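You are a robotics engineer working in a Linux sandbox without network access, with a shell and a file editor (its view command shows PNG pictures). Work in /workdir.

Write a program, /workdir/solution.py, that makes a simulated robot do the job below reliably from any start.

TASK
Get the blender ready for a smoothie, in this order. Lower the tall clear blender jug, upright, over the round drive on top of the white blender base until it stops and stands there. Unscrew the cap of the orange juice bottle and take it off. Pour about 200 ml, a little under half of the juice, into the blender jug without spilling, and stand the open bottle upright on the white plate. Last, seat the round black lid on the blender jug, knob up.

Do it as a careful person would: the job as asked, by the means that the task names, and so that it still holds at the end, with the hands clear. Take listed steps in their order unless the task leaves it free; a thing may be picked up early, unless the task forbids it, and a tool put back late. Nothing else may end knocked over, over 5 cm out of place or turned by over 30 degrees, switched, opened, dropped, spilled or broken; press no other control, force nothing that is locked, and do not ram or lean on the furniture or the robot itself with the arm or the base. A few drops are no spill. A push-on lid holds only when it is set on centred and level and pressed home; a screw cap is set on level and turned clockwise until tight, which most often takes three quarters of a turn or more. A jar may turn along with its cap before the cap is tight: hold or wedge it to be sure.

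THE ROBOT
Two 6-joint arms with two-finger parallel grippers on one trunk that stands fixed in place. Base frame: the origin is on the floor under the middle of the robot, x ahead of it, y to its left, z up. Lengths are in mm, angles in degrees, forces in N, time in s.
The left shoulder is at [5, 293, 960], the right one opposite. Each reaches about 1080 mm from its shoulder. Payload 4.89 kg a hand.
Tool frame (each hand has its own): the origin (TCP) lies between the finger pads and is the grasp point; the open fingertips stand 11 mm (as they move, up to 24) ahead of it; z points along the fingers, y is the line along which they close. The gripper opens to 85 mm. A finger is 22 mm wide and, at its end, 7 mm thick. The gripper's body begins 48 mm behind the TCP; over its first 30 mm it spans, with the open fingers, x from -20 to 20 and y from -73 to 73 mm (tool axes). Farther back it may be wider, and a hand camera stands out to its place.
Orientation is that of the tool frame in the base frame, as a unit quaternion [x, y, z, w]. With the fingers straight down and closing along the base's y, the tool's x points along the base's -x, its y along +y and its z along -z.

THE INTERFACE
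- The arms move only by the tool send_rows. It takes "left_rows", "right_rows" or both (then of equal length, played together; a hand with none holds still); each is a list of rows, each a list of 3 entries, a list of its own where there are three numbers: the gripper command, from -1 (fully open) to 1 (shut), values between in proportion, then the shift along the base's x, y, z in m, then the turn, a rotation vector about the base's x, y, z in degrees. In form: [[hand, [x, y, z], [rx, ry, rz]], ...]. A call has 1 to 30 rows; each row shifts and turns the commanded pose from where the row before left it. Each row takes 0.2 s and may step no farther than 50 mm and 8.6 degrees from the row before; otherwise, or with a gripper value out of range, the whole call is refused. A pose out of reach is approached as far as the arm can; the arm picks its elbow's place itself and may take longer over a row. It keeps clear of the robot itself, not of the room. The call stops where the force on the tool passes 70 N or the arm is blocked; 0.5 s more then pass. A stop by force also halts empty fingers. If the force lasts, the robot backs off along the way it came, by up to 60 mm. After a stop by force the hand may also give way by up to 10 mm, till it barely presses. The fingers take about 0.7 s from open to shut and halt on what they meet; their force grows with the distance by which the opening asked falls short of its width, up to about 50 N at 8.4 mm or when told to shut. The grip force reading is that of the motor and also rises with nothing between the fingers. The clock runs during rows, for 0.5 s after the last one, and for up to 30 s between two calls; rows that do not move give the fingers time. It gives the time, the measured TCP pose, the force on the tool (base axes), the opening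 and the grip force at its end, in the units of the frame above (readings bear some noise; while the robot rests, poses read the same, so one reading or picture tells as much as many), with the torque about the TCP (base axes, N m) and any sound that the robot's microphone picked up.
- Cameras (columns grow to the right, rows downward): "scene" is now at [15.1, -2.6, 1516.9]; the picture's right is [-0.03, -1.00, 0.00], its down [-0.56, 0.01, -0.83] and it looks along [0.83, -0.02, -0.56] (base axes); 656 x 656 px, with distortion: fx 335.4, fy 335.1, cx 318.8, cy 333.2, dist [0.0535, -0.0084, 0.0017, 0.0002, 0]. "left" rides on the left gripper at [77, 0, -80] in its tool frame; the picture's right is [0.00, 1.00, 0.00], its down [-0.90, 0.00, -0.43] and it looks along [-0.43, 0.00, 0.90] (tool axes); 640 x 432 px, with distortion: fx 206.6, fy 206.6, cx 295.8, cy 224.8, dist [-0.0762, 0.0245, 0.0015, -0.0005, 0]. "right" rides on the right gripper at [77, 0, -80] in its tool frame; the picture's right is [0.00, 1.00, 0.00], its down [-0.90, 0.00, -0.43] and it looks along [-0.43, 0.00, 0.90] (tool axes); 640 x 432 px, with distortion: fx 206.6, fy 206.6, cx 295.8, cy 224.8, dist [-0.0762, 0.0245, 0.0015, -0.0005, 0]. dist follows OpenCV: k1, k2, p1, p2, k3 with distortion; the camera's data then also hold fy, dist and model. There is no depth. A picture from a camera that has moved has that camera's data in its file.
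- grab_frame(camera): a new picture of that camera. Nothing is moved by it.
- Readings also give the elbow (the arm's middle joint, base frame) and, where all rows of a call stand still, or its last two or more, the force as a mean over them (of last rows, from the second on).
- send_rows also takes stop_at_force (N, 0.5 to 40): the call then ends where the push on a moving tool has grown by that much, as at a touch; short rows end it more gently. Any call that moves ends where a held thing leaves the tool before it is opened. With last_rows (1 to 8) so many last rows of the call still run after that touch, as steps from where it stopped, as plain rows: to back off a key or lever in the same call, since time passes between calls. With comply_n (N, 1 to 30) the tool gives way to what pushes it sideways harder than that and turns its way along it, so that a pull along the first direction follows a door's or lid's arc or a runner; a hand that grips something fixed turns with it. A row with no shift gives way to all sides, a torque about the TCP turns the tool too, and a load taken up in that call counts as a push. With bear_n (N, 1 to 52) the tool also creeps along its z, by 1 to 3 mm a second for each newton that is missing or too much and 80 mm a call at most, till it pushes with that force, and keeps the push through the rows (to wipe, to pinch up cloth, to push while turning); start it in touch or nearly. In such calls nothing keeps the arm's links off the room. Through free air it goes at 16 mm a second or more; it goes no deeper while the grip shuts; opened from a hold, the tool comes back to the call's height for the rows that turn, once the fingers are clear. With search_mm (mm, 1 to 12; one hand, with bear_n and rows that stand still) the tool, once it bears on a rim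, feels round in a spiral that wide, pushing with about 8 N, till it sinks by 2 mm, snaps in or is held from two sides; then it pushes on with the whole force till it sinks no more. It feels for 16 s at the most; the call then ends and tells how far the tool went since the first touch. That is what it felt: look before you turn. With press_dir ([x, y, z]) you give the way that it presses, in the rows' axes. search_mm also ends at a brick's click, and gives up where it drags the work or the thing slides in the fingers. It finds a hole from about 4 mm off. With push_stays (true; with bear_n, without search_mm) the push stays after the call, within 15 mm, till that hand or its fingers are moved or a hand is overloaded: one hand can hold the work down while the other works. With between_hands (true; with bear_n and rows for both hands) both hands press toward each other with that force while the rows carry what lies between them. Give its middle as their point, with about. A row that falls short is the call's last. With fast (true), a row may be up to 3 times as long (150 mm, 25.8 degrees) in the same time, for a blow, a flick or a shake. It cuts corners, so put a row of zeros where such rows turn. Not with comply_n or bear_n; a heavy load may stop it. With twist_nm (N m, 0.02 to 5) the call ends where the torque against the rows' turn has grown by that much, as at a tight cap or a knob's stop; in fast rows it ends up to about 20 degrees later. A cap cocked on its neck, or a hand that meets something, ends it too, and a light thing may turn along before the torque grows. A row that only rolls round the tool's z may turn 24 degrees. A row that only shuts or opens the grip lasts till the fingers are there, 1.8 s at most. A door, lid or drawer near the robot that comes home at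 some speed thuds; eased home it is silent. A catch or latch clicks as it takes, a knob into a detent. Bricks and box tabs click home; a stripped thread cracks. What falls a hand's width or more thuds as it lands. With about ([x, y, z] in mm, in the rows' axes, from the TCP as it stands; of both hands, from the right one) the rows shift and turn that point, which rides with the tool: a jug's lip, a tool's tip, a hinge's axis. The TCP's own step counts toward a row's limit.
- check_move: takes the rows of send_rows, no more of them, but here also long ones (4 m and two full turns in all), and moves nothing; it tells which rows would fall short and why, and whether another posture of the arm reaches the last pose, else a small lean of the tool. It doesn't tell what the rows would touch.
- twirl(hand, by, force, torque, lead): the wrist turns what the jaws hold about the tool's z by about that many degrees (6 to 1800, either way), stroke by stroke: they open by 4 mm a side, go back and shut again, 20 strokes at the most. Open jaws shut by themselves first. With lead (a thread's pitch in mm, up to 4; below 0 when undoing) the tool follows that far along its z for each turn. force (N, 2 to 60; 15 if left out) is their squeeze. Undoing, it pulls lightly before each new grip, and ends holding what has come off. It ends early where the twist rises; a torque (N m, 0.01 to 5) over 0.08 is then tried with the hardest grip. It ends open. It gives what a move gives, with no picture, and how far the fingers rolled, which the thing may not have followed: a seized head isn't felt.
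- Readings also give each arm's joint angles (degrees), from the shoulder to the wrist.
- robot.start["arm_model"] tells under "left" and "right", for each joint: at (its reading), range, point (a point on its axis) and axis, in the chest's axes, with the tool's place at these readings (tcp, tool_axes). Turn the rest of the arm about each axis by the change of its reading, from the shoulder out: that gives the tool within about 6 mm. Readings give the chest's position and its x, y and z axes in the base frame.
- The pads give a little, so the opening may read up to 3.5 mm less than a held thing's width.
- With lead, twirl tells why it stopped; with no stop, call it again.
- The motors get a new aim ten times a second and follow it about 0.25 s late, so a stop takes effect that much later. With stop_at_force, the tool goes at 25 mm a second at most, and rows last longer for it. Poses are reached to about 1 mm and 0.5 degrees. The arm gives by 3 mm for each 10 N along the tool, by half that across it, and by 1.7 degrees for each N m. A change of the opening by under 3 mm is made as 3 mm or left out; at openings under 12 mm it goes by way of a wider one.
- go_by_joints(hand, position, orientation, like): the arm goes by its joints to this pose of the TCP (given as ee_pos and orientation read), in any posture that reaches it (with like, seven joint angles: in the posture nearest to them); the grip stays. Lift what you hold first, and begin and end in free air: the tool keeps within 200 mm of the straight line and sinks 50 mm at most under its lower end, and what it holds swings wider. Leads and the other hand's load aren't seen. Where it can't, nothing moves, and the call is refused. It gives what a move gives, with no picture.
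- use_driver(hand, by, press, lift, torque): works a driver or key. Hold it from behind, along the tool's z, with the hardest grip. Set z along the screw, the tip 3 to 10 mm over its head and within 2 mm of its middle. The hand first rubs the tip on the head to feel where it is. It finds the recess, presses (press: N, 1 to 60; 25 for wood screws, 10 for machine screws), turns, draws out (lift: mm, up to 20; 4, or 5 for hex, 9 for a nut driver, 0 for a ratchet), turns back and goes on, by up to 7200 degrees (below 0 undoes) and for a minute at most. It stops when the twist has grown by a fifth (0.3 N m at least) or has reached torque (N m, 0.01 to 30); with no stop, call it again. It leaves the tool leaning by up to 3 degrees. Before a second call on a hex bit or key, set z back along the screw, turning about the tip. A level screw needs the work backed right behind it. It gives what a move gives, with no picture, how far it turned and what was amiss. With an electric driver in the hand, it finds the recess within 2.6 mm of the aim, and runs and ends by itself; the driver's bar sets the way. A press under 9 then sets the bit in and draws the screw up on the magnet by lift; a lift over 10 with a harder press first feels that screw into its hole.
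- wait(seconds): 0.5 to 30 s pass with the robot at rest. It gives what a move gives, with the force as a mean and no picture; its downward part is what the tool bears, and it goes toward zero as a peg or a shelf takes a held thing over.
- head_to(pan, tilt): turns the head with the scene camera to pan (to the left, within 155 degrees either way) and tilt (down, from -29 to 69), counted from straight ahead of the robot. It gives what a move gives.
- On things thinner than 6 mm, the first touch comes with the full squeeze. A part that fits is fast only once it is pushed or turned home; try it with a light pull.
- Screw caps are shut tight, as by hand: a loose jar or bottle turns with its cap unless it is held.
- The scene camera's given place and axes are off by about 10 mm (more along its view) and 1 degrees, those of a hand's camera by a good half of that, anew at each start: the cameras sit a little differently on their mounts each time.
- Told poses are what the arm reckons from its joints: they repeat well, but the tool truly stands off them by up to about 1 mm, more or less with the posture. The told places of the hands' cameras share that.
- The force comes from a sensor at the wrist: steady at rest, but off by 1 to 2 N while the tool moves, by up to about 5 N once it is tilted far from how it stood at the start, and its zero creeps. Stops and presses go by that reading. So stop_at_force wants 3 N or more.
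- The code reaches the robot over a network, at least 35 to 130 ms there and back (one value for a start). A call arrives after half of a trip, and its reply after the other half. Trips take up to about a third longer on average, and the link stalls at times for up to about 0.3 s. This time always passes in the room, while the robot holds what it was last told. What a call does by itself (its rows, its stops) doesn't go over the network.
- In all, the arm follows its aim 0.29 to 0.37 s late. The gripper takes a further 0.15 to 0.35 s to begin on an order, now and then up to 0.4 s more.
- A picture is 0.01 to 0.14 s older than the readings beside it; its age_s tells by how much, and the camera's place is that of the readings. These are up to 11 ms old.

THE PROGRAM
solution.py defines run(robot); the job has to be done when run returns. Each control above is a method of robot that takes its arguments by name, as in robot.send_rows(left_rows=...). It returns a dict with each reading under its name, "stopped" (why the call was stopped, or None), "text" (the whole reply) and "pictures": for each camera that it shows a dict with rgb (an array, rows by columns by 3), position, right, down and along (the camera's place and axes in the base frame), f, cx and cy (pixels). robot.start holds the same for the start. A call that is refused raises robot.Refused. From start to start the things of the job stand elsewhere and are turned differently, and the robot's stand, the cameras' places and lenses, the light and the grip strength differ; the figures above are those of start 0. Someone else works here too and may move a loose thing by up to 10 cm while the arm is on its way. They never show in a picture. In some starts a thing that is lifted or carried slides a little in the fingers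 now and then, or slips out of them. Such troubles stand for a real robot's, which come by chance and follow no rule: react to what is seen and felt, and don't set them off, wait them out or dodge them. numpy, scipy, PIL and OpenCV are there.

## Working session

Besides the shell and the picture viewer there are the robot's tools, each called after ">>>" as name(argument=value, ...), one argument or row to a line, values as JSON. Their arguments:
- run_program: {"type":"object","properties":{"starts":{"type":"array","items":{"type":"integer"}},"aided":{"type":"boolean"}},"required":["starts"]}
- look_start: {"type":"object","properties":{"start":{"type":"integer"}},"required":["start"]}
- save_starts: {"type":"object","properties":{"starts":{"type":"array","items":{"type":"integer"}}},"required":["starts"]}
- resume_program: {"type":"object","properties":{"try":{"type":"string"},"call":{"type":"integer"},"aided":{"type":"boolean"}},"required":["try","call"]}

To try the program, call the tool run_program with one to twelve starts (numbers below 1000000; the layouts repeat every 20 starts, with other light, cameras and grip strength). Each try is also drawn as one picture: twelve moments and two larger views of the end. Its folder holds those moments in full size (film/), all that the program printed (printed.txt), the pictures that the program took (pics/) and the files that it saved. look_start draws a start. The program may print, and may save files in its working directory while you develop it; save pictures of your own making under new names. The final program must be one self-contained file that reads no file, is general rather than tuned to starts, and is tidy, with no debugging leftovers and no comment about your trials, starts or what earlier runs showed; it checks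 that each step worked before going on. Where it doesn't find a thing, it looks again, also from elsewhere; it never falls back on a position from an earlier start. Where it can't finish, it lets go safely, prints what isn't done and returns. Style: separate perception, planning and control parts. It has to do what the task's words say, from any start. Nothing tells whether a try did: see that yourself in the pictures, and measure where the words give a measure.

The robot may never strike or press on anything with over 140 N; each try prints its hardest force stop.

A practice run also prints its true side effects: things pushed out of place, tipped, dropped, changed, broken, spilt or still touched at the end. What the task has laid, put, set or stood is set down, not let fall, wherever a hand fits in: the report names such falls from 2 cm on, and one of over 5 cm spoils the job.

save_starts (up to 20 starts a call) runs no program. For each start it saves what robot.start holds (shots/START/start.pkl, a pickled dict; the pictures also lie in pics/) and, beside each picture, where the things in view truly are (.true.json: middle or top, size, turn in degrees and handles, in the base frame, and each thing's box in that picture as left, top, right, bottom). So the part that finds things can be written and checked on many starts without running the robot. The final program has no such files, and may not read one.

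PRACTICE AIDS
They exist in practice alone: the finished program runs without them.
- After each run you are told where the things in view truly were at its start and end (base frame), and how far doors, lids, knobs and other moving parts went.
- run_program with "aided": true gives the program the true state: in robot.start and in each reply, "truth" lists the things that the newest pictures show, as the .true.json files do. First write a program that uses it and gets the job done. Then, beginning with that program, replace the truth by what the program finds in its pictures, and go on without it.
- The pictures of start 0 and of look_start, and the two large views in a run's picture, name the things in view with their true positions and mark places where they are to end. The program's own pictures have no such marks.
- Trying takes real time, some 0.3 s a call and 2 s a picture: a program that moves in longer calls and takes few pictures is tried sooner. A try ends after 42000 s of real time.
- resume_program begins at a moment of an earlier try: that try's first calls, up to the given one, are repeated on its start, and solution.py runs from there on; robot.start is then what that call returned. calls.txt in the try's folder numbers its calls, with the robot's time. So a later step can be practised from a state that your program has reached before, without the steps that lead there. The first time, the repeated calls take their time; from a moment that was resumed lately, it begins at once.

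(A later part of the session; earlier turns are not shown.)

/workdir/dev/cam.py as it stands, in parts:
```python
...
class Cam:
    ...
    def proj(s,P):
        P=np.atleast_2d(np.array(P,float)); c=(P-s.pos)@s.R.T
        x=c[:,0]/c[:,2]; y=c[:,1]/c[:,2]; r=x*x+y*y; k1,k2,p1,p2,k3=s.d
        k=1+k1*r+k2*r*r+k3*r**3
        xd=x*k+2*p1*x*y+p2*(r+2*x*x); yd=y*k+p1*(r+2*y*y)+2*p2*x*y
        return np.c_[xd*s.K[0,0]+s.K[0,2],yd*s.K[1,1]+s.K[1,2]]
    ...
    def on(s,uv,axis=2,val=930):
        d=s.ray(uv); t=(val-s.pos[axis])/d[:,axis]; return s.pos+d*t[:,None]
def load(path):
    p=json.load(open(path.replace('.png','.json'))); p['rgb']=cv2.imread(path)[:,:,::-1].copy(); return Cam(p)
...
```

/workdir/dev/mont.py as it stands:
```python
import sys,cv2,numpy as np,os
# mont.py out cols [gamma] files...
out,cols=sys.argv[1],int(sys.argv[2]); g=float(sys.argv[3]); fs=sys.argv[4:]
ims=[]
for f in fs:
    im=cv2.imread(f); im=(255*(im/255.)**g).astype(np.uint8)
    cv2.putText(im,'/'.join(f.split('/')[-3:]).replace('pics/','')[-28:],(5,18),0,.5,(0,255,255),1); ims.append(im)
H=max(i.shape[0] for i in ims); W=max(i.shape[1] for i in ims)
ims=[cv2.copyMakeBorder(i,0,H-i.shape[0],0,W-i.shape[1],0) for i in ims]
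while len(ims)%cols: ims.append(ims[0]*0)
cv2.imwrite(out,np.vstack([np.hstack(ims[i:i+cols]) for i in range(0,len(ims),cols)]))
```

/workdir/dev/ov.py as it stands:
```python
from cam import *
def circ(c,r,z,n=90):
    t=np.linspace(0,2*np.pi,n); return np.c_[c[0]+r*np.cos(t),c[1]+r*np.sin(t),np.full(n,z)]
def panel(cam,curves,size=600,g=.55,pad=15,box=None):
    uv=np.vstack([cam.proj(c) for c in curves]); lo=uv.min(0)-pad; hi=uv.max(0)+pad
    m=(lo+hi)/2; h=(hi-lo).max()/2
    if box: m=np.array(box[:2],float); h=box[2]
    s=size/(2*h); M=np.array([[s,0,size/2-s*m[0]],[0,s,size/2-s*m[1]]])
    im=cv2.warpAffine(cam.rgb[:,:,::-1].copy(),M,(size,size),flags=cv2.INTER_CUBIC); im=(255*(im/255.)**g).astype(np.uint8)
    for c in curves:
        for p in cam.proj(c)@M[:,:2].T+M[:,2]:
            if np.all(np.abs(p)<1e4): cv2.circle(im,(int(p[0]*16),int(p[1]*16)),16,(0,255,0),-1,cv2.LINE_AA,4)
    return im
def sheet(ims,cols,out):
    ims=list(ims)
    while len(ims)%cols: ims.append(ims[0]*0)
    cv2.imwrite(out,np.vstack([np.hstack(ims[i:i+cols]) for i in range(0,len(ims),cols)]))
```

```bash
cd /workdir; grep -v 'blender jug' runs/007_start1/printed.txt | sed -e 's/None {}//' | cut -c1-190 | head -42;  P=runs/007_start1/pics; ls $P | grep png | tr '\n' ' '; python3 dev/mont.py view/a.png 3 0.6 $(ls $P/*_left.png | tail -7) $(ls $P/*_right.png | tail -1)  $(ls $P/*_right.png | sed -n 2p)
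```

```text
wait right 237.7 [806.8, -173.6, 1260.0] q [6, 18, 0, 89, 177, 82, -3] F [-2.2, -1.8, -2.6] [0.05, 0.01, 0.21] gap 64.1 45.1 
wait right 246.2 [806.8, -173.6, 1260.0] q [6, 18, 0, 89, 177, 82, -3] F [-2.2, -2.0, -2.3] [0.05, 0.06, 0.22] gap 64.1 44.6 
wait right 254.8 [806.8, -173.6, 1260.0] q [6, 18, 0, 89, 177, 82, -3] F [-2.2, -1.8, -2.1] [0.04, 0.08, 0.21] gap 64.1 45.2 
wait right 263.3 [806.8, -173.6, 1260.0] q [6, 18, 0, 89, 177, 82, -3] F [-2.0, -2.3, -2.3] [0.07, 0.05, 0.27] gap 64.1 45.6 
move left 266.0 [559.6, 249.8, 1250.2] q [6, -11, 0, 96, 115, 93, 5] F [1.4, -0.5, 0.1] [0.04, 0.25, 0.05] gap 54.7 0.1 
move right 268.9 [639.6, -291.1, 1259.6] q [8, -3, 0, 113, 178, 111, 9] F [-1.4, -1.2, -4.2] [-0.01, -0.15, 0.23] gap 64.1 44.5 
move right 273.0 [552.6, -378.9, 1050.5] q [-7, 5, 0, 146, 221, 97, 3] F [-1.4, -1.0, -3.6] [-0.03, -0.08, 0.23] gap 64.1 44.9 
   TRUE {'name': 'orange juice bottle', 'centre': [558.0, -380.0, 1059.0], 'yaw': -139.0, 'tilt': 0, 'foot_top_z': [960.0, 1158.0]}
wait right 274.6 [552.6, -378.9, 1050.8] q [-7, 5, 0, 146, 221, 97, 3] F [-1.2, -1.1, -3.5] [-0.02, -0.07, 0.24] gap 64.1 45.4 
move right 279.0 [553.5, -379.4, 1026.8] q [-7, 10, 0, 148, 228, 97, 3] F [-1.2, -0.9, -1.0] [-0.02, -0.07, 0.21] gap 64.1 44.7 stopped in row 19 (right hand): the force on the tool changed 
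wait right 280.6 [553.5, -379.4, 1026.8] q [-7, 10, 0, 148, 228, 97, 3] F [-1.0, -1.3, -0.9] [-0.02, -0.05, 0.24] gap 64.1 45.1 
   TRUE {'name': 'orange juice bottle', 'centre': [558.0, -381.0, 1035.0], 'yaw': -139.0, 'tilt': 0, 'foot_top_z': [936.0, 1134.0]}
grip right 282.6 [553.5, -379.3, 1026.8] q [-7, 10, 0, 147, 228, 98, 2] F [-1.5, -1.1, -0.8] [-0.03, -0.08, 0.26] gap 85.3 0.1 
move right 284.9 [507.0, -366.9, 1058.6] q [-5, -2, 0, 152, 219, 99, 3] F [-1.5, -1.2, -1.3] [-0.04, -0.19, 0.24] gap 85.3 0.0 
   TRUE {'name': 'orange juice bottle', 'centre': [558.0, -381.0, 1035.0], 'yaw': -140.0, 'tilt': 0, 'foot_top_z': [936.0, 1134.0]}
move right 287.1 [520.0, -329.9, 1249.6] q [-1, -22, 0, 110, 126, 99, 11] F [-0.3, -0.8, -0.8] [0.04, -0.05, 0.11] gap 85.3 0.1 
grip left 288.8 [559.6, 250.1, 1249.9] q [6, -11, 0, 96, 115, 93, 5] F [1.5, 0.2, 0.1] [-0.04, 0.24, 0.0] gap 61.9 0.1 
move left 291.2 [536.2, 408.3, 1083.3] q [-13, -17, 0, 128, 146, 94, 6] F [0.4, 0.1, -0.3] [0.01, 0.05, 0.0] gap 61.9 0.1 
move left 292.5 [536.7, 408.1, 997.7] q [-13, -9, 0, 137, 163, 94, 6] F [0.9, -0.6, -0.3] [0.09, 0.15, 0.09] gap 61.9 0.2 
move left 296.8 [536.7, 408.3, 976.5] q [-13, -6, 0, 139, 167, 94, 6] F [1.9, 0.0, 0.2] [0.03, 0.23, 0.04] gap 61.9 0.0 stopped in row 18 (left hand): the force on the tool changed by as muc
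wait left 298.4 [536.7, 408.3, 976.5] q [-13, -6, 0, 139, 167, 94, 6] F [1.6, -0.1, 0.2] [0.04, 0.24, 0.06] gap 61.9 0.2 
move left 299.2 [536.8, 408.4, 979.5] q [-13, -7, 0, 138, 166, 94, 6] F [1.5, -0.6, -0.2] [0.1, 0.21, 0.09] gap 61.9 0.0 
grip left 301.7 [536.8, 408.4, 979.8] q [-13, -7, 0, 138, 166, 94, 6] F [1.5, -0.6, 0.0] [0.02, 0.15, 0.07] gap 50.4 48.1 
   TRUE {'name': 'blender lid', 'centre': [541.0, 410.0, 950.0], 'yaw': -114.0, 'tilt': 0, 'foot_top_z': [930.0, 969.0], 'handles': [[541.0, 410.0, 963.0]]}
move left 303.6 [536.7, 408.4, 1009.2] q [-13, -10, 0, 136, 160, 94, 6] F [1.0, 0.5, -0.8] [-0.04, 0.18, -0.03] gap 50.4 48.3 
wait left 306.2 [536.6, 408.3, 1009.1] q [-13, -10, 0, 136, 160, 94, 6] F [1.0, 0.3, -0.5] [-0.05, 0.19, -0.01] gap 50.4 47.5 
   TRUE {'name': 'blender lid', 'centre': [541.0, 410.0, 979.0], 'yaw': -114.0, 'tilt': 0, 'foot_top_z': [959.0, 998.0], 'handles': [[541.0, 410.0, 992.0]]}
move left 309.6 [560.2, 330.0, 1250.2] q [-7, -17, 0, 103, 121, 86, -6] F [1.0, -0.2, -0.9] [0.0, 0.17, 0.01] gap 50.4 48.5 None {'heard': 'thud'}
   TRUE {'name': 'blender lid', 'centre': [564.0, 330.0, 1220.0], 'yaw': -133.0, 'tilt': 5, 'foot_top_z': [1191.0, 1248.0], 'handles': [[565.0, 330.0, 1233.0]]}
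move left 312.3 [599.4, 200.7, 1364.5] q [7, -4, 0, 76, 107, 85, -7] F [1.2, -0.5, 0.0] [0.06, 0.27, 0.04] gap 50.4 48.2 
move left 316.0 [765.9, -20.8, 1354.3] q [24, 40, 0, 17, 92, 95, 8] F [1.4, -0.2, -0.2] [0.01, 0.29, 0.03] gap 50.4 47.8 
   TRUE {'name': 'blender lid', 'centre': [769.0, -22.0, 1324.0], 'yaw': -149.0, 'tilt': 5, 'foot_top_z': [1295.0, 1352.0], 'handles': [[771.0, -22.0, 1337.0]]}
move right 318.9 [620.0, -200.6, 1330.3] q [-8, -8, 0, 95, 127, 50, -37] F [-1.1, -1.2, 1.9] [-0.05, 0.15, -0.01] gap 85.3 0.2 
   TRUE {'name': 'blender lid', 'centre': [769.0, -22.0, 1324.0], 'yaw': -149.0, 'tilt': 5, 'foot_top_z': [1296.0, 1352.0], 'handles': [[771.0, -22.0, 1337.0]]}
wait left 320.5 [765.7, -20.5, 1354.5] q [24, 40, 0, 17, 92, 95, 8] F [1.6, 0.1, 0.2] [-0.01, 0.34, -0.01] gap 50.4 48.1 
move left 325.8 [765.6, -20.5, 1326.8] q [24, 35, 0, 30, 101, 95, 8] F [1.8, -0.5, -0.6] [0.03, 0.32, 0.03] gap 50.4 48.1 stopped in row 23 (left hand): the force on the tool changed by as m
wait left 327.4 [766.0, -20.7, 1326.9] q [24, 36, 0, 29, 100, 95, 8] F [1.6, -0.2, -0.1] [0.0, 0.34, 0.03] gap 50.4 48.6 
   TRUE {'name': 'blender lid', 'centre': [770.0, -22.0, 1297.0], 'yaw': -149.0, 'tilt': 3, 'foot_top_z': [1271.0, 1322.0], 'handles': [[771.0, -22.0, 1310.0]]}
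move left 328.7 [766.1, -20.5, 1325.7] q [24, 35, 0, 31, 101, 95, 8] F [1.8, -0.1, 2.8] [-0.06, 0.1, 0.04] gap 50.4 48.4 
wait left 329.8 [766.1, -20.5, 1325.7] q [24, 35, 0, 31, 101, 95, 8] F [1.2, 0.2, 3.1] [-0.08, 0.03, 0.04] gap 50.4 48.0 
   TRUE {'name': 'blender lid', 'centre': [770.0, -22.0, 1295.0], 'yaw': -149.0, 'tilt': 3, 'foot_top_z': [1271.0, 1320.0], 'handles': [[771.0, -22.0, 1309.0]]}
move left 331.2 [765.4, -20.4, 1324.2] q [24, 35, 0, 32, 102, 95, 8] F [1.2, 0.3, 5.5] [-0.06, -0.02, 0.08] gap 50.4 48.3 
173_right.png 177_right.png 178_scene.png 181_right.png 185_left.png 187_left.png 193_left.png 196_left.png 198_left.png 202_left.png 204_right.png 208_right.png 211_right.png 214_right.png 218_right.png 221_right.png 224_right.png 227_left.png 228_right.png 
```

View /workdir/view/a.png

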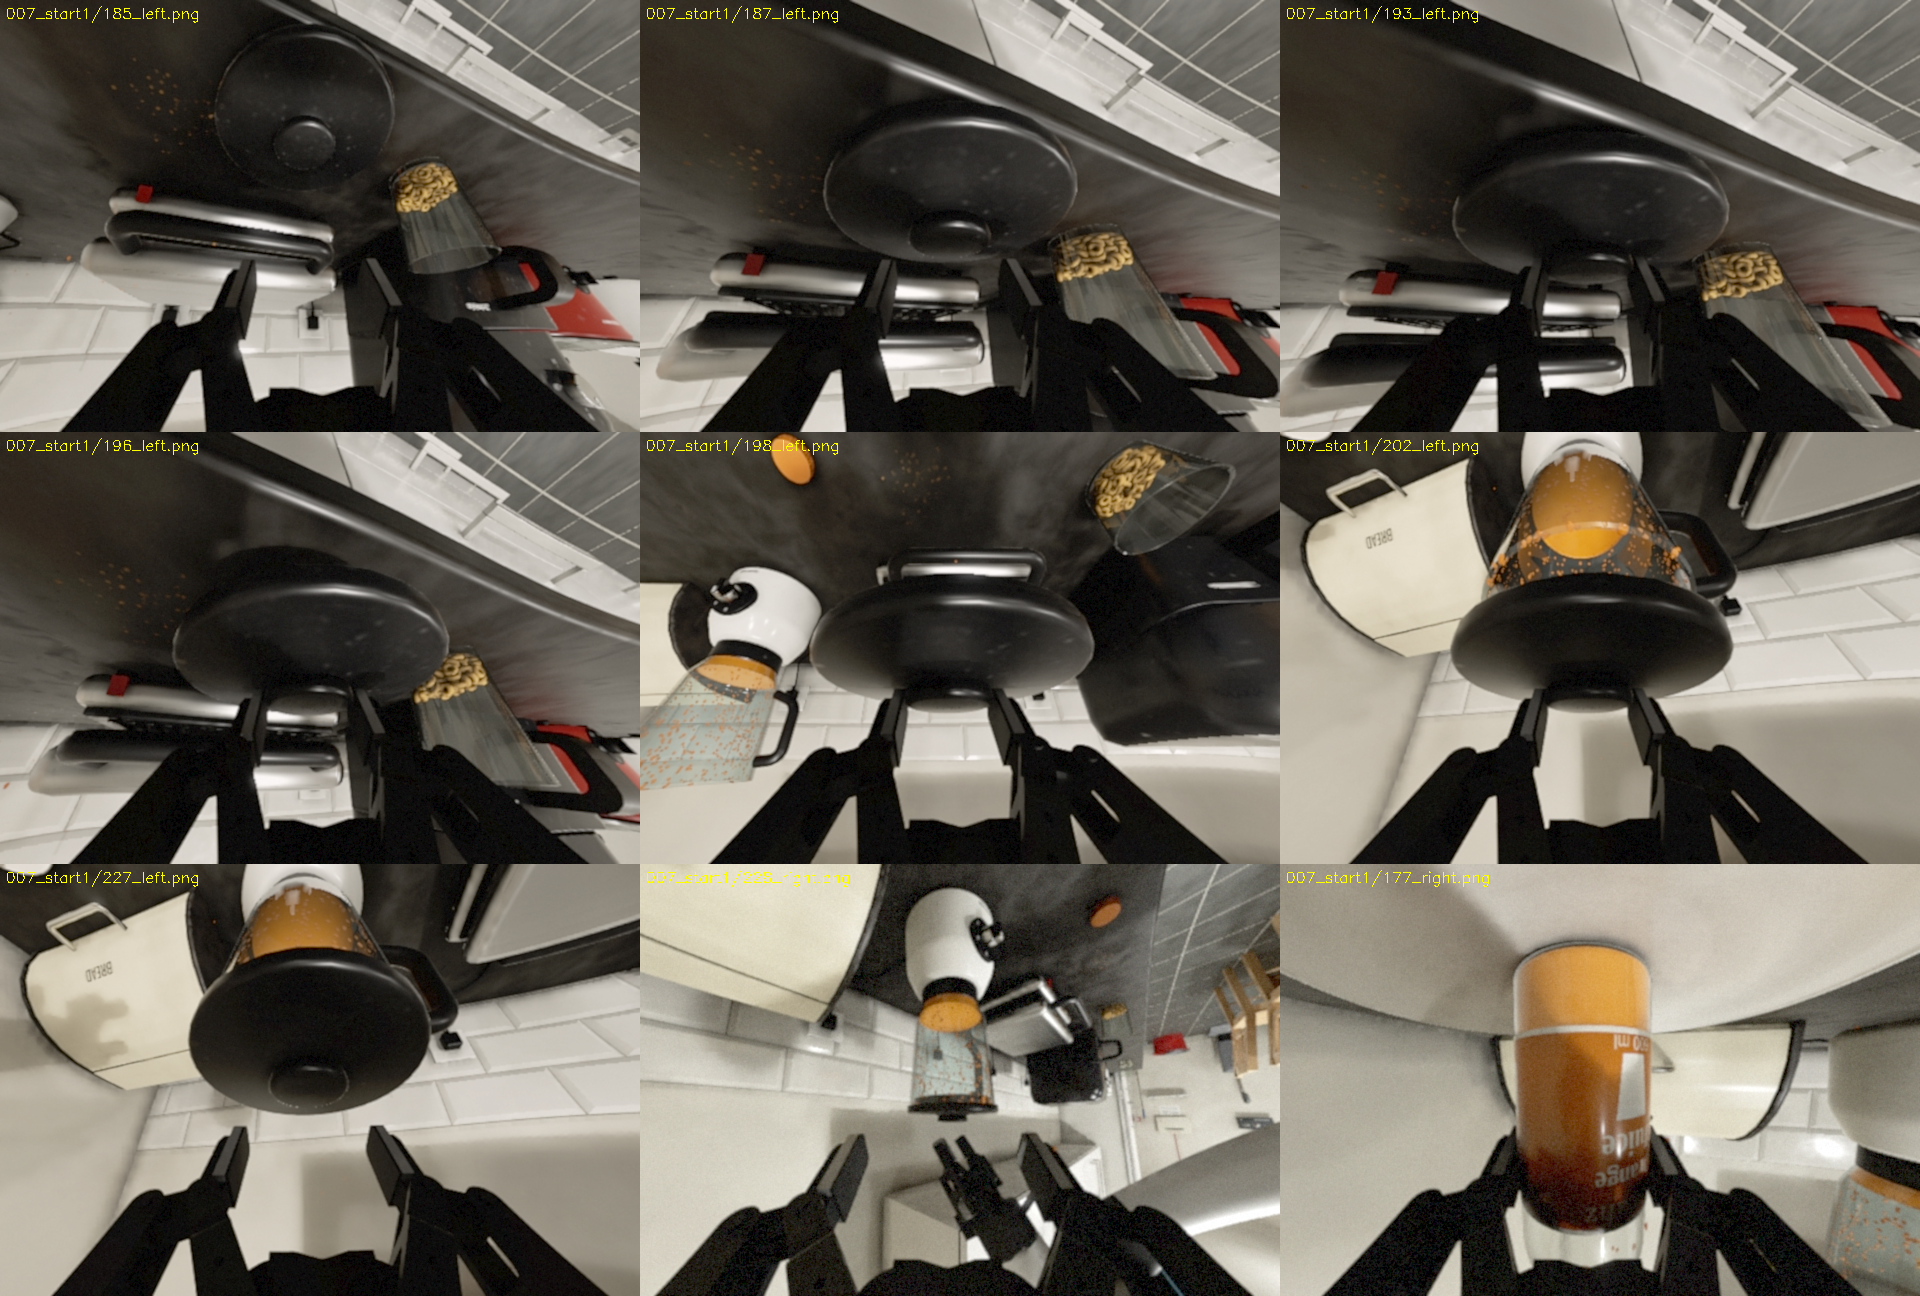

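```bash
cd /workdir/dev; cat > room.py <<'E'
from ov import *
import os
def sample(cam,img,P):
    uv=cam.proj(P.reshape(-1,3)).astype(np.float32)
    from scipy.ndimage import map_coordinates
    return map_coordinates(img,uv[:,::-1].T,order=1,mode='nearest').reshape(P.shape[:-1])
def find_room(cam):
    g=np.log(cam.rgb.mean(2)+10)
    best=(-9,)
    t=np.arange(-400,500,15.)
    for a in np.arange(-25,25,.5):
        X=np.array([np.cos(np.radians(a)),np.sin(np.radians(a)),0]); Y=np.cross([0,0,1],X)
        d=np.arange(300,700,2.)
        P=d[:,None,None]*X+t[None,:,None]*Y+[0,0,900]
        v=sample(cam,g,P); s=np.clip(v[:-6]-v[6:],-1,2).mean(1); s=np.convolve(s,np.ones(5)/5,'same'); i=s.argmax()
        if s[i]>best[0]: best=(s[i],a,d[i+3],X,Y)
    _,a,d,X,Y=best
    e=np.arange(-900,-400,2.); P=e[:,None,None]*Y+(d+np.arange(20,240,6.))[None,:,None]*X+[0,0,930]
    v=sample(cam,g,P); s=np.clip(v[:-4]-v[4:],-1,1.5).mean(1); s=np.convolve(s,np.ones(3)/3,'same'); i=s.argmax()
    return a,d,e[i+2],best[0],s[i],X,Y
if __name__=='__main__':
    np.set_printoptions(precision=0,suppress=True); out={}
    for s in range(20):
        if s==10: continue
        c=load(f'../shots/{s}/pics/000_scene.png'); a,d,e,s1,s2,X,Y=find_room(c)
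        T={t['name']:t for cc in('scene','left','right') for t in json.load(open(f'../shots/{s}/pics/000_{cc}.true.json'))['things']}
        f=lambda n:np.array([np.dot(T[n]['centre'],X)-d,np.dot(T[n]['centre'],Y)-e])
        print(s,a,d,e,round(s1,2),round(s2,2),'base',f('blender'),T['blender']['yaw']+90,'jug',f('blender jug'),'bot',f('lid'),'plate',f('side plate'),'lid',f('blender lid'))
        out[s]=(a,d,e,T)
    pickle.dump(out,open('rooms.pkl','wb'))
E
python3 room.py
```

```text
0 0.0 460.0 -586.0 1.97 1.18 base [393. 687.] 9.0 jug [ 63. 648.] bot [ 49. 406.] plate [122. 131.] lid [ 84. 981.]
1 1.0 470.0 -624.0 1.95 1.17 base [300. 591.] 0.0 jug [110. 713.] bot [ 68. 545.] plate [ 80. 233.] lid [  78. 1024.]
2 0.0 512.0 -554.0 1.91 1.31 base [303. 540.] 16.0 jug [ 84. 690.] bot [ 83. 549.] plate [136. 224.] lid [ 77. 923.]
3 -1.0 510.0 -554.0 1.86 1.19 base [310. 548.] 0.0 jug [ 96. 711.] bot [103. 520.] plate [111. 197.] lid [ 80. 955.]
4 0.5 474.0 -612.0 1.94 1.22 base [411. 699.] -2.0 jug [107. 752.] bot [ 90. 566.] plate [100. 255.] lid [  72. 1028.]
5 -1.0 480.0 -562.0 1.91 1.23 base [255. 523.] -3.0 jug [ 77. 787.] bot [ 44. 559.] plate [ 89. 204.] lid [ 80. 986.]
6 0.0 482.0 -590.0 1.91 1.28 base [288. 570.] 0.0 jug [ 63. 658.] bot [ 49. 469.] plate [ 83. 272.] lid [ 63. 962.]
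7 0.0 438.0 -662.0 1.93 1.25 base [388. 712.] 10.0 jug [ 56. 748.] bot [ 18. 413.] plate [ 96. 183.] lid [  78. 1009.]
8 -1.0 404.0 -618.0 1.92 1.24 base [317. 561.] 0.0 jug [124. 722.] bot [109. 520.] plate [105. 152.] lid [ 95. 991.]
9 0.0 422.0 -626.0 1.9 1.19 base [298. 525.] -6.0 jug [ 90. 675.] bot [ 38. 528.] plate [119. 236.] lid [ 79. 951.]
11 0.5 458.0 -586.0 1.85 1.03 base [312. 559.] 0.0 jug [107. 629.] bot [ 76. 470.] plate [101. 227.] lid [ 81. 909.]
12 0.5 460.0 -616.0 1.9 1.33 base [300. 589.] 8.0 jug [121. 706.] bot [ 58. 374.] plate [109. 133.] lid [109. 976.]
13 0.5 474.0 -650.0 1.92 1.25 base [292. 652.] -11.0 jug [107. 740.] bot [ 39. 584.] plate [ 98. 271.] lid [ 88. 920.]
14 -1.0 486.0 -564.0 1.83 1.22 base [284. 557.] 0.0 jug [ 73. 701.] bot [103. 494.] plate [ 96. 255.] lid [ 64. 975.]
15 -0.5 476.0 -574.0 1.85 1.13 base [294. 561.] 0.0 jug [104. 760.] bot [ 97. 441.] plate [117. 169.] lid [  58. 1016.]
16 1.0 408.0 -568.0 1.97 1.28 base [469. 649.] 250.0 jug [102. 635.] bot [ 85. 412.] plate [ 98. 232.] lid [ 93. 887.]
17 0.0 466.0 -572.0 1.88 1.12 base [359. 666.] 4.0 jug [104. 653.] bot [ 39. 441.] plate [101. 249.] lid [ 69. 918.]
18 -0.5 410.0 -578.0 1.94 1.23 base [310. 564.] 0.0 jug [ 92. 673.] bot [ 97. 458.] plate [115. 211.] lid [ 94. 944.]
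19 -0.5 512.0 -570.0 1.83 1.2 base [303. 506.] -9.0 jug [ 78. 699.] bot [101. 512.] plate [130. 229.] lid [ 95. 941.]
```

```bash
cd /workdir; mkdir -p src; cat > src/a_geometry.py <<'E'
"""Get the blender ready: jug on the base, cap off, 200 ml of juice in, bottle on the plate, lid on.

The left hand handles the jug, the cap and the lid; the right hand holds and pours the bottle.
The file has five parts: shapes and geometry, perception, planning, control, and the job itself.
Lengths are in mm, angles in degrees, forces in N and volumes in ml; places are in the base frame.
"""
import itertools
from collections import namedtuple

import cv2
import numpy as np
from scipy import ndimage, optimize
from scipy.spatial.transform import Rotation

# ======================================================================================
# Shapes and geometry
# ======================================================================================

UP = np.array([0.0, 0.0, 1.0])


class Trouble(Exception):
    """A step cannot be done; the text says why."""


def heading(angle):
    """Level unit vector(s) at this angle to the left of straight ahead."""
    angle = np.radians(angle)
    return np.stack([np.cos(angle), np.sin(angle), np.zeros_like(angle)], axis=-1)


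def bearing(vector):
    return float(np.degrees(np.arctan2(vector[1], vector[0])))


def wrap(angle):
    return (angle + 180.0) % 360.0 - 180.0


def unit(vectors):
    return vectors / np.linalg.norm(vectors, axis=-1, keepdims=True)


def at_height(place, z):
    return np.array([place[0], place[1], z], float)


def apart(a, b):
    """Level distance between two places."""
    return float(np.hypot(a[0] - b[0], a[1] - b[1]))


def turn(axis, angle):
    return Rotation.from_rotvec(np.radians(angle) * unit(np.asarray(axis, float))).as_matrix()


def tool_axes(yaw, pitch):
    """Tool axes with the fingers pointing along yaw and down by pitch, the camera underneath."""
    return turn(UP, yaw) @ turn([0, 1, 0], pitch - 90) @ np.diag([-1.0, 1.0, -1.0])


class Pose(namedtuple("Pose", "p R")):
    """A place and a set of axes (the columns of R)."""

    def moved(self, shift):
        return Pose(self.p + shift, self.R)

    def outer(self, points):
        """Own coordinates to the base frame."""
        return self.p + np.asarray(points) @ self.R.T

    def inner(self, points):
        """Base frame to own coordinates."""
        return (np.asarray(points) - self.p) @ self.R


def between(start, end, step, twist):
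    """Poses on the straight way from start (left out) to end, in steps no larger than given."""
    rotvec = Rotation.from_matrix(end.R @ start.R.T).as_rotvec()
    count = int(max(np.linalg.norm(end.p - start.p) / step, np.degrees(np.linalg.norm(rotvec)) / twist)) + 1
    shares = np.arange(1, count + 1)[:, None] / count
    turns = Rotation.from_rotvec(shares * rotvec).as_matrix() @ start.R
    return [Pose(p, R) for p, R in zip(start.p + shares * (end.p - start.p), turns)]
E
cat > src/c1_arm.py <<'E'


# ======================================================================================
# Planning
# ======================================================================================

class ArmModel:
    """Closed-form kinematics of one arm in its elbow-up posture, and balls that cover its links."""

    def __init__(self, model, chest):
        real = [0, 1, 3, 4, 5, 6]
        point = np.array(model["point"])[real] + chest
        axis = np.array(model["axis"])[real]
        self.limits = np.array(model["range"])[real]
        self.base = point[0]
        self.side = np.sign(self.base[1])
        inward = -self.side * axis[1]
        self.upper = np.linalg.norm(np.cross(point[2] - point[1], inward))
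        self.fore = np.linalg.norm(np.cross(point[3] - point[2], inward))
        self.offset = (point[4] - self.base) @ inward
        self.crank = abs((point[5] - point[4]) @ axis[4])
        self.hand = (np.array(model["tcp"]) + chest - point[4]) @ np.array(model["tool_axes"][2])

    def solve(self, places, axes):
        """Joint angles (NaN out of reach) and the balls' centres and radii for many tool poses."""
        finger = axes[:, :, 2]
        wrist = places - self.hand * finger
        out = wrist - self.base
        with np.errstate(invalid="ignore"):
            swing = np.degrees(np.arctan2(out[:, 1], out[:, 0])
                               + self.side * np.arcsin(self.offset / np.hypot(out[:, 0], out[:, 1])))
            ahead, inward = heading(swing), heading(swing - self.side * 90)
            crank = unit(self.side * np.cross(inward, finger))
            root = wrist - self.crank * crank - self.offset * inward
            far, high = np.sum((root - self.base) * ahead, 1), root[:, 2] - self.base[2]
            bend = np.arccos((far ** 2 + high ** 2 - self.upper ** 2 - self.fore ** 2)
                             / (2 * self.upper * self.fore))
        lean = np.arctan2(far, high) - np.arctan2(self.fore * np.sin(bend), self.upper + self.fore * np.cos(bend))
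        elbow = self.base + self.upper * (np.sin(lean)[:, None] * ahead + np.cos(lean)[:, None] * UP)
        rise = np.arctan2(crank[:, 2], np.sum(crank * ahead, 1))
        roll = np.arctan2(np.sum(axes[:, :, 1] * crank, 1), -np.sum(axes[:, :, 0] * crank, 1))
        joints = np.degrees([lean, bend, lean + bend + rise - np.pi / 2,
                             np.arccos(np.sum(finger * inward, 1)), -self.side * roll]).T
        joints = np.column_stack([-self.side * swing, joints])
        links = [(self.base + 138 * inward, elbow + 138 * inward, 52, 6),
                 (elbow + 10 * inward, elbow + 150 * inward, 68, 3),
                 (elbow + 7 * inward, root + 7 * inward, 42, 8),
                 (root - 20 * inward, root + self.offset * inward, 48, 4),
                 (wrist - (self.crank + 25) * crank, wrist, 48, 4),
                 (wrist - 25 * finger, places - 135 * finger, 46, 4)]
        centres = np.stack([a + t * (b - a) for a, b, _, n in links for t in np.linspace(0, 1, n)], axis=1)
        return joints, centres, np.repeat([link[2] for link in links], [link[3] for link in links])
E
cat > dev/t_arm.py <<'E'
import sys; sys.path.insert(0,'/workdir/dev')
from ov import *
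exec(open('/workdir/src/a_geometry.py').read()+open('/workdir/src/c1_arm.py').read())
np.set_printoptions(precision=1,suppress=True,linewidth=170)
d=pickle.load(open('/workdir/shots/1/start.pkl','rb'))
A={h:ArmModel(d['arm_model'][h],np.array(d['chest position'])) for h in('left','right')}
print(vars(A['left']))
def sol(h,p,R): return A[h].solve(np.array([p],float),R[None])
print(sol('left',(480,330,1060),tool_axes(-60,30))[0],'[-40.4, -22.2, 133.4, 93.4, 31.7, -110.5]')
print(sol('left',(420,100,1080),tool_axes(-10,20))[0],'[38.7, 1.4, 142.2, 211.4, 116.8, 10.8]')
print(sol('right',(620,-200,1330),tool_axes(45,35))[0],'[-8, -8, 95, 127, 50, -37]')
def hand(gap): 
    b=[(0,0,-105,38),(0,0,-70,27),(80,0,-88,26),(52,0,-100,18),(-42,0,-85,26)]
    for s in(1,-1): b+=[(0,s*(gap/2+4),8,13),(0,s*(gap/2+7),-15,15),(0,s*(gap/2+17),-42,18),(0,s*(gap/4+34),-68,20)]
    return np.array(b,float)
def draw(f,arms,box):
    c=load(f); s=700/(2*box[2]); im=panel(c,[np.array([[500,0,1000.]])],700,.5,box=box)
    for h,p,R,gap in arms:
        q,C,r=sol(h,p,R); H=hand(gap); C=np.vstack([C[0],p+H[:,:3]@R.T]); r=np.r_[r,H[:,3]]
        for cc,rr in zip(C,r):
            v=unit(cc-c.pos)
            if v@c.R[2]<.5: continue
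            a=unit(np.cross(v,UP)); b=np.cross(v,a); t=np.linspace(0,6.29,30)[:,None]
            uv=(c.proj(cc+rr*(np.cos(t)*a+np.sin(t)*b))-box[:2])*s+350
            cv2.polylines(im,[uv.astype(np.int32)],True,(0,255,0),1,cv2.LINE_AA)
    return im
P='/workdir/runs/'
R=np.array
sheet([draw(P+'006_start1/pics/160_scene.png',[('right',R([806.9,-173.5,1259.9]),tool_axes(15,20),64)],(460,220,110)),
 draw(P+'002_start1/pics/043_scene.png',[('right',R([450,-330.6,1250]),tool_axes(-10,40),85)],(560,410,110)),
 draw(P+'002_start1/pics/000_scene.png',[('right',R([350.4,-166.9,1345.6]),tool_axes(0,90),85)],(510,140,140)),
 draw(P+'005_start1/pics/057_left.png',[('right',R([535.5,-70.4,1020.4]),tool_axes(15,20),64)],(460,220,200))],2,'/workdir/view/a.png')
E
python3 dev/t_arm.py
```

```text
{'limits': array([[-170.,  170.],
       [ -95.,  112.],
       [   2.,  164.],
       [ -66.,  273.],
       [-170.,  170.],
       [-175.,  175.]]), 'base': array([ 60. , 420.2, 960.1]), 'side': np.float64(1.0), 'upper': np.float64(425.01219722191695), 'fore': np.float64(392.1145922349403), 'offset': np.float64(134.01633999999999), 'crank': np.float64(99.97202000000001), 'hand': np.float64(242.06675)}
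[[ -40.3  -22.3  133.6    4.2   31.6 -109.9]] [-40.4, -22.2, 133.4, 93.4, 31.7, -110.5]
[[ 38.7   1.2 142.1 120.8 116.8  10.6]] [38.7, 1.4, 142.2, 211.4, 116.8, 10.8]
[[ -7.5  -8.3  95.   37.7  49.4 -36.8]] [-8, -8, 95, 127, 50, -37]
```

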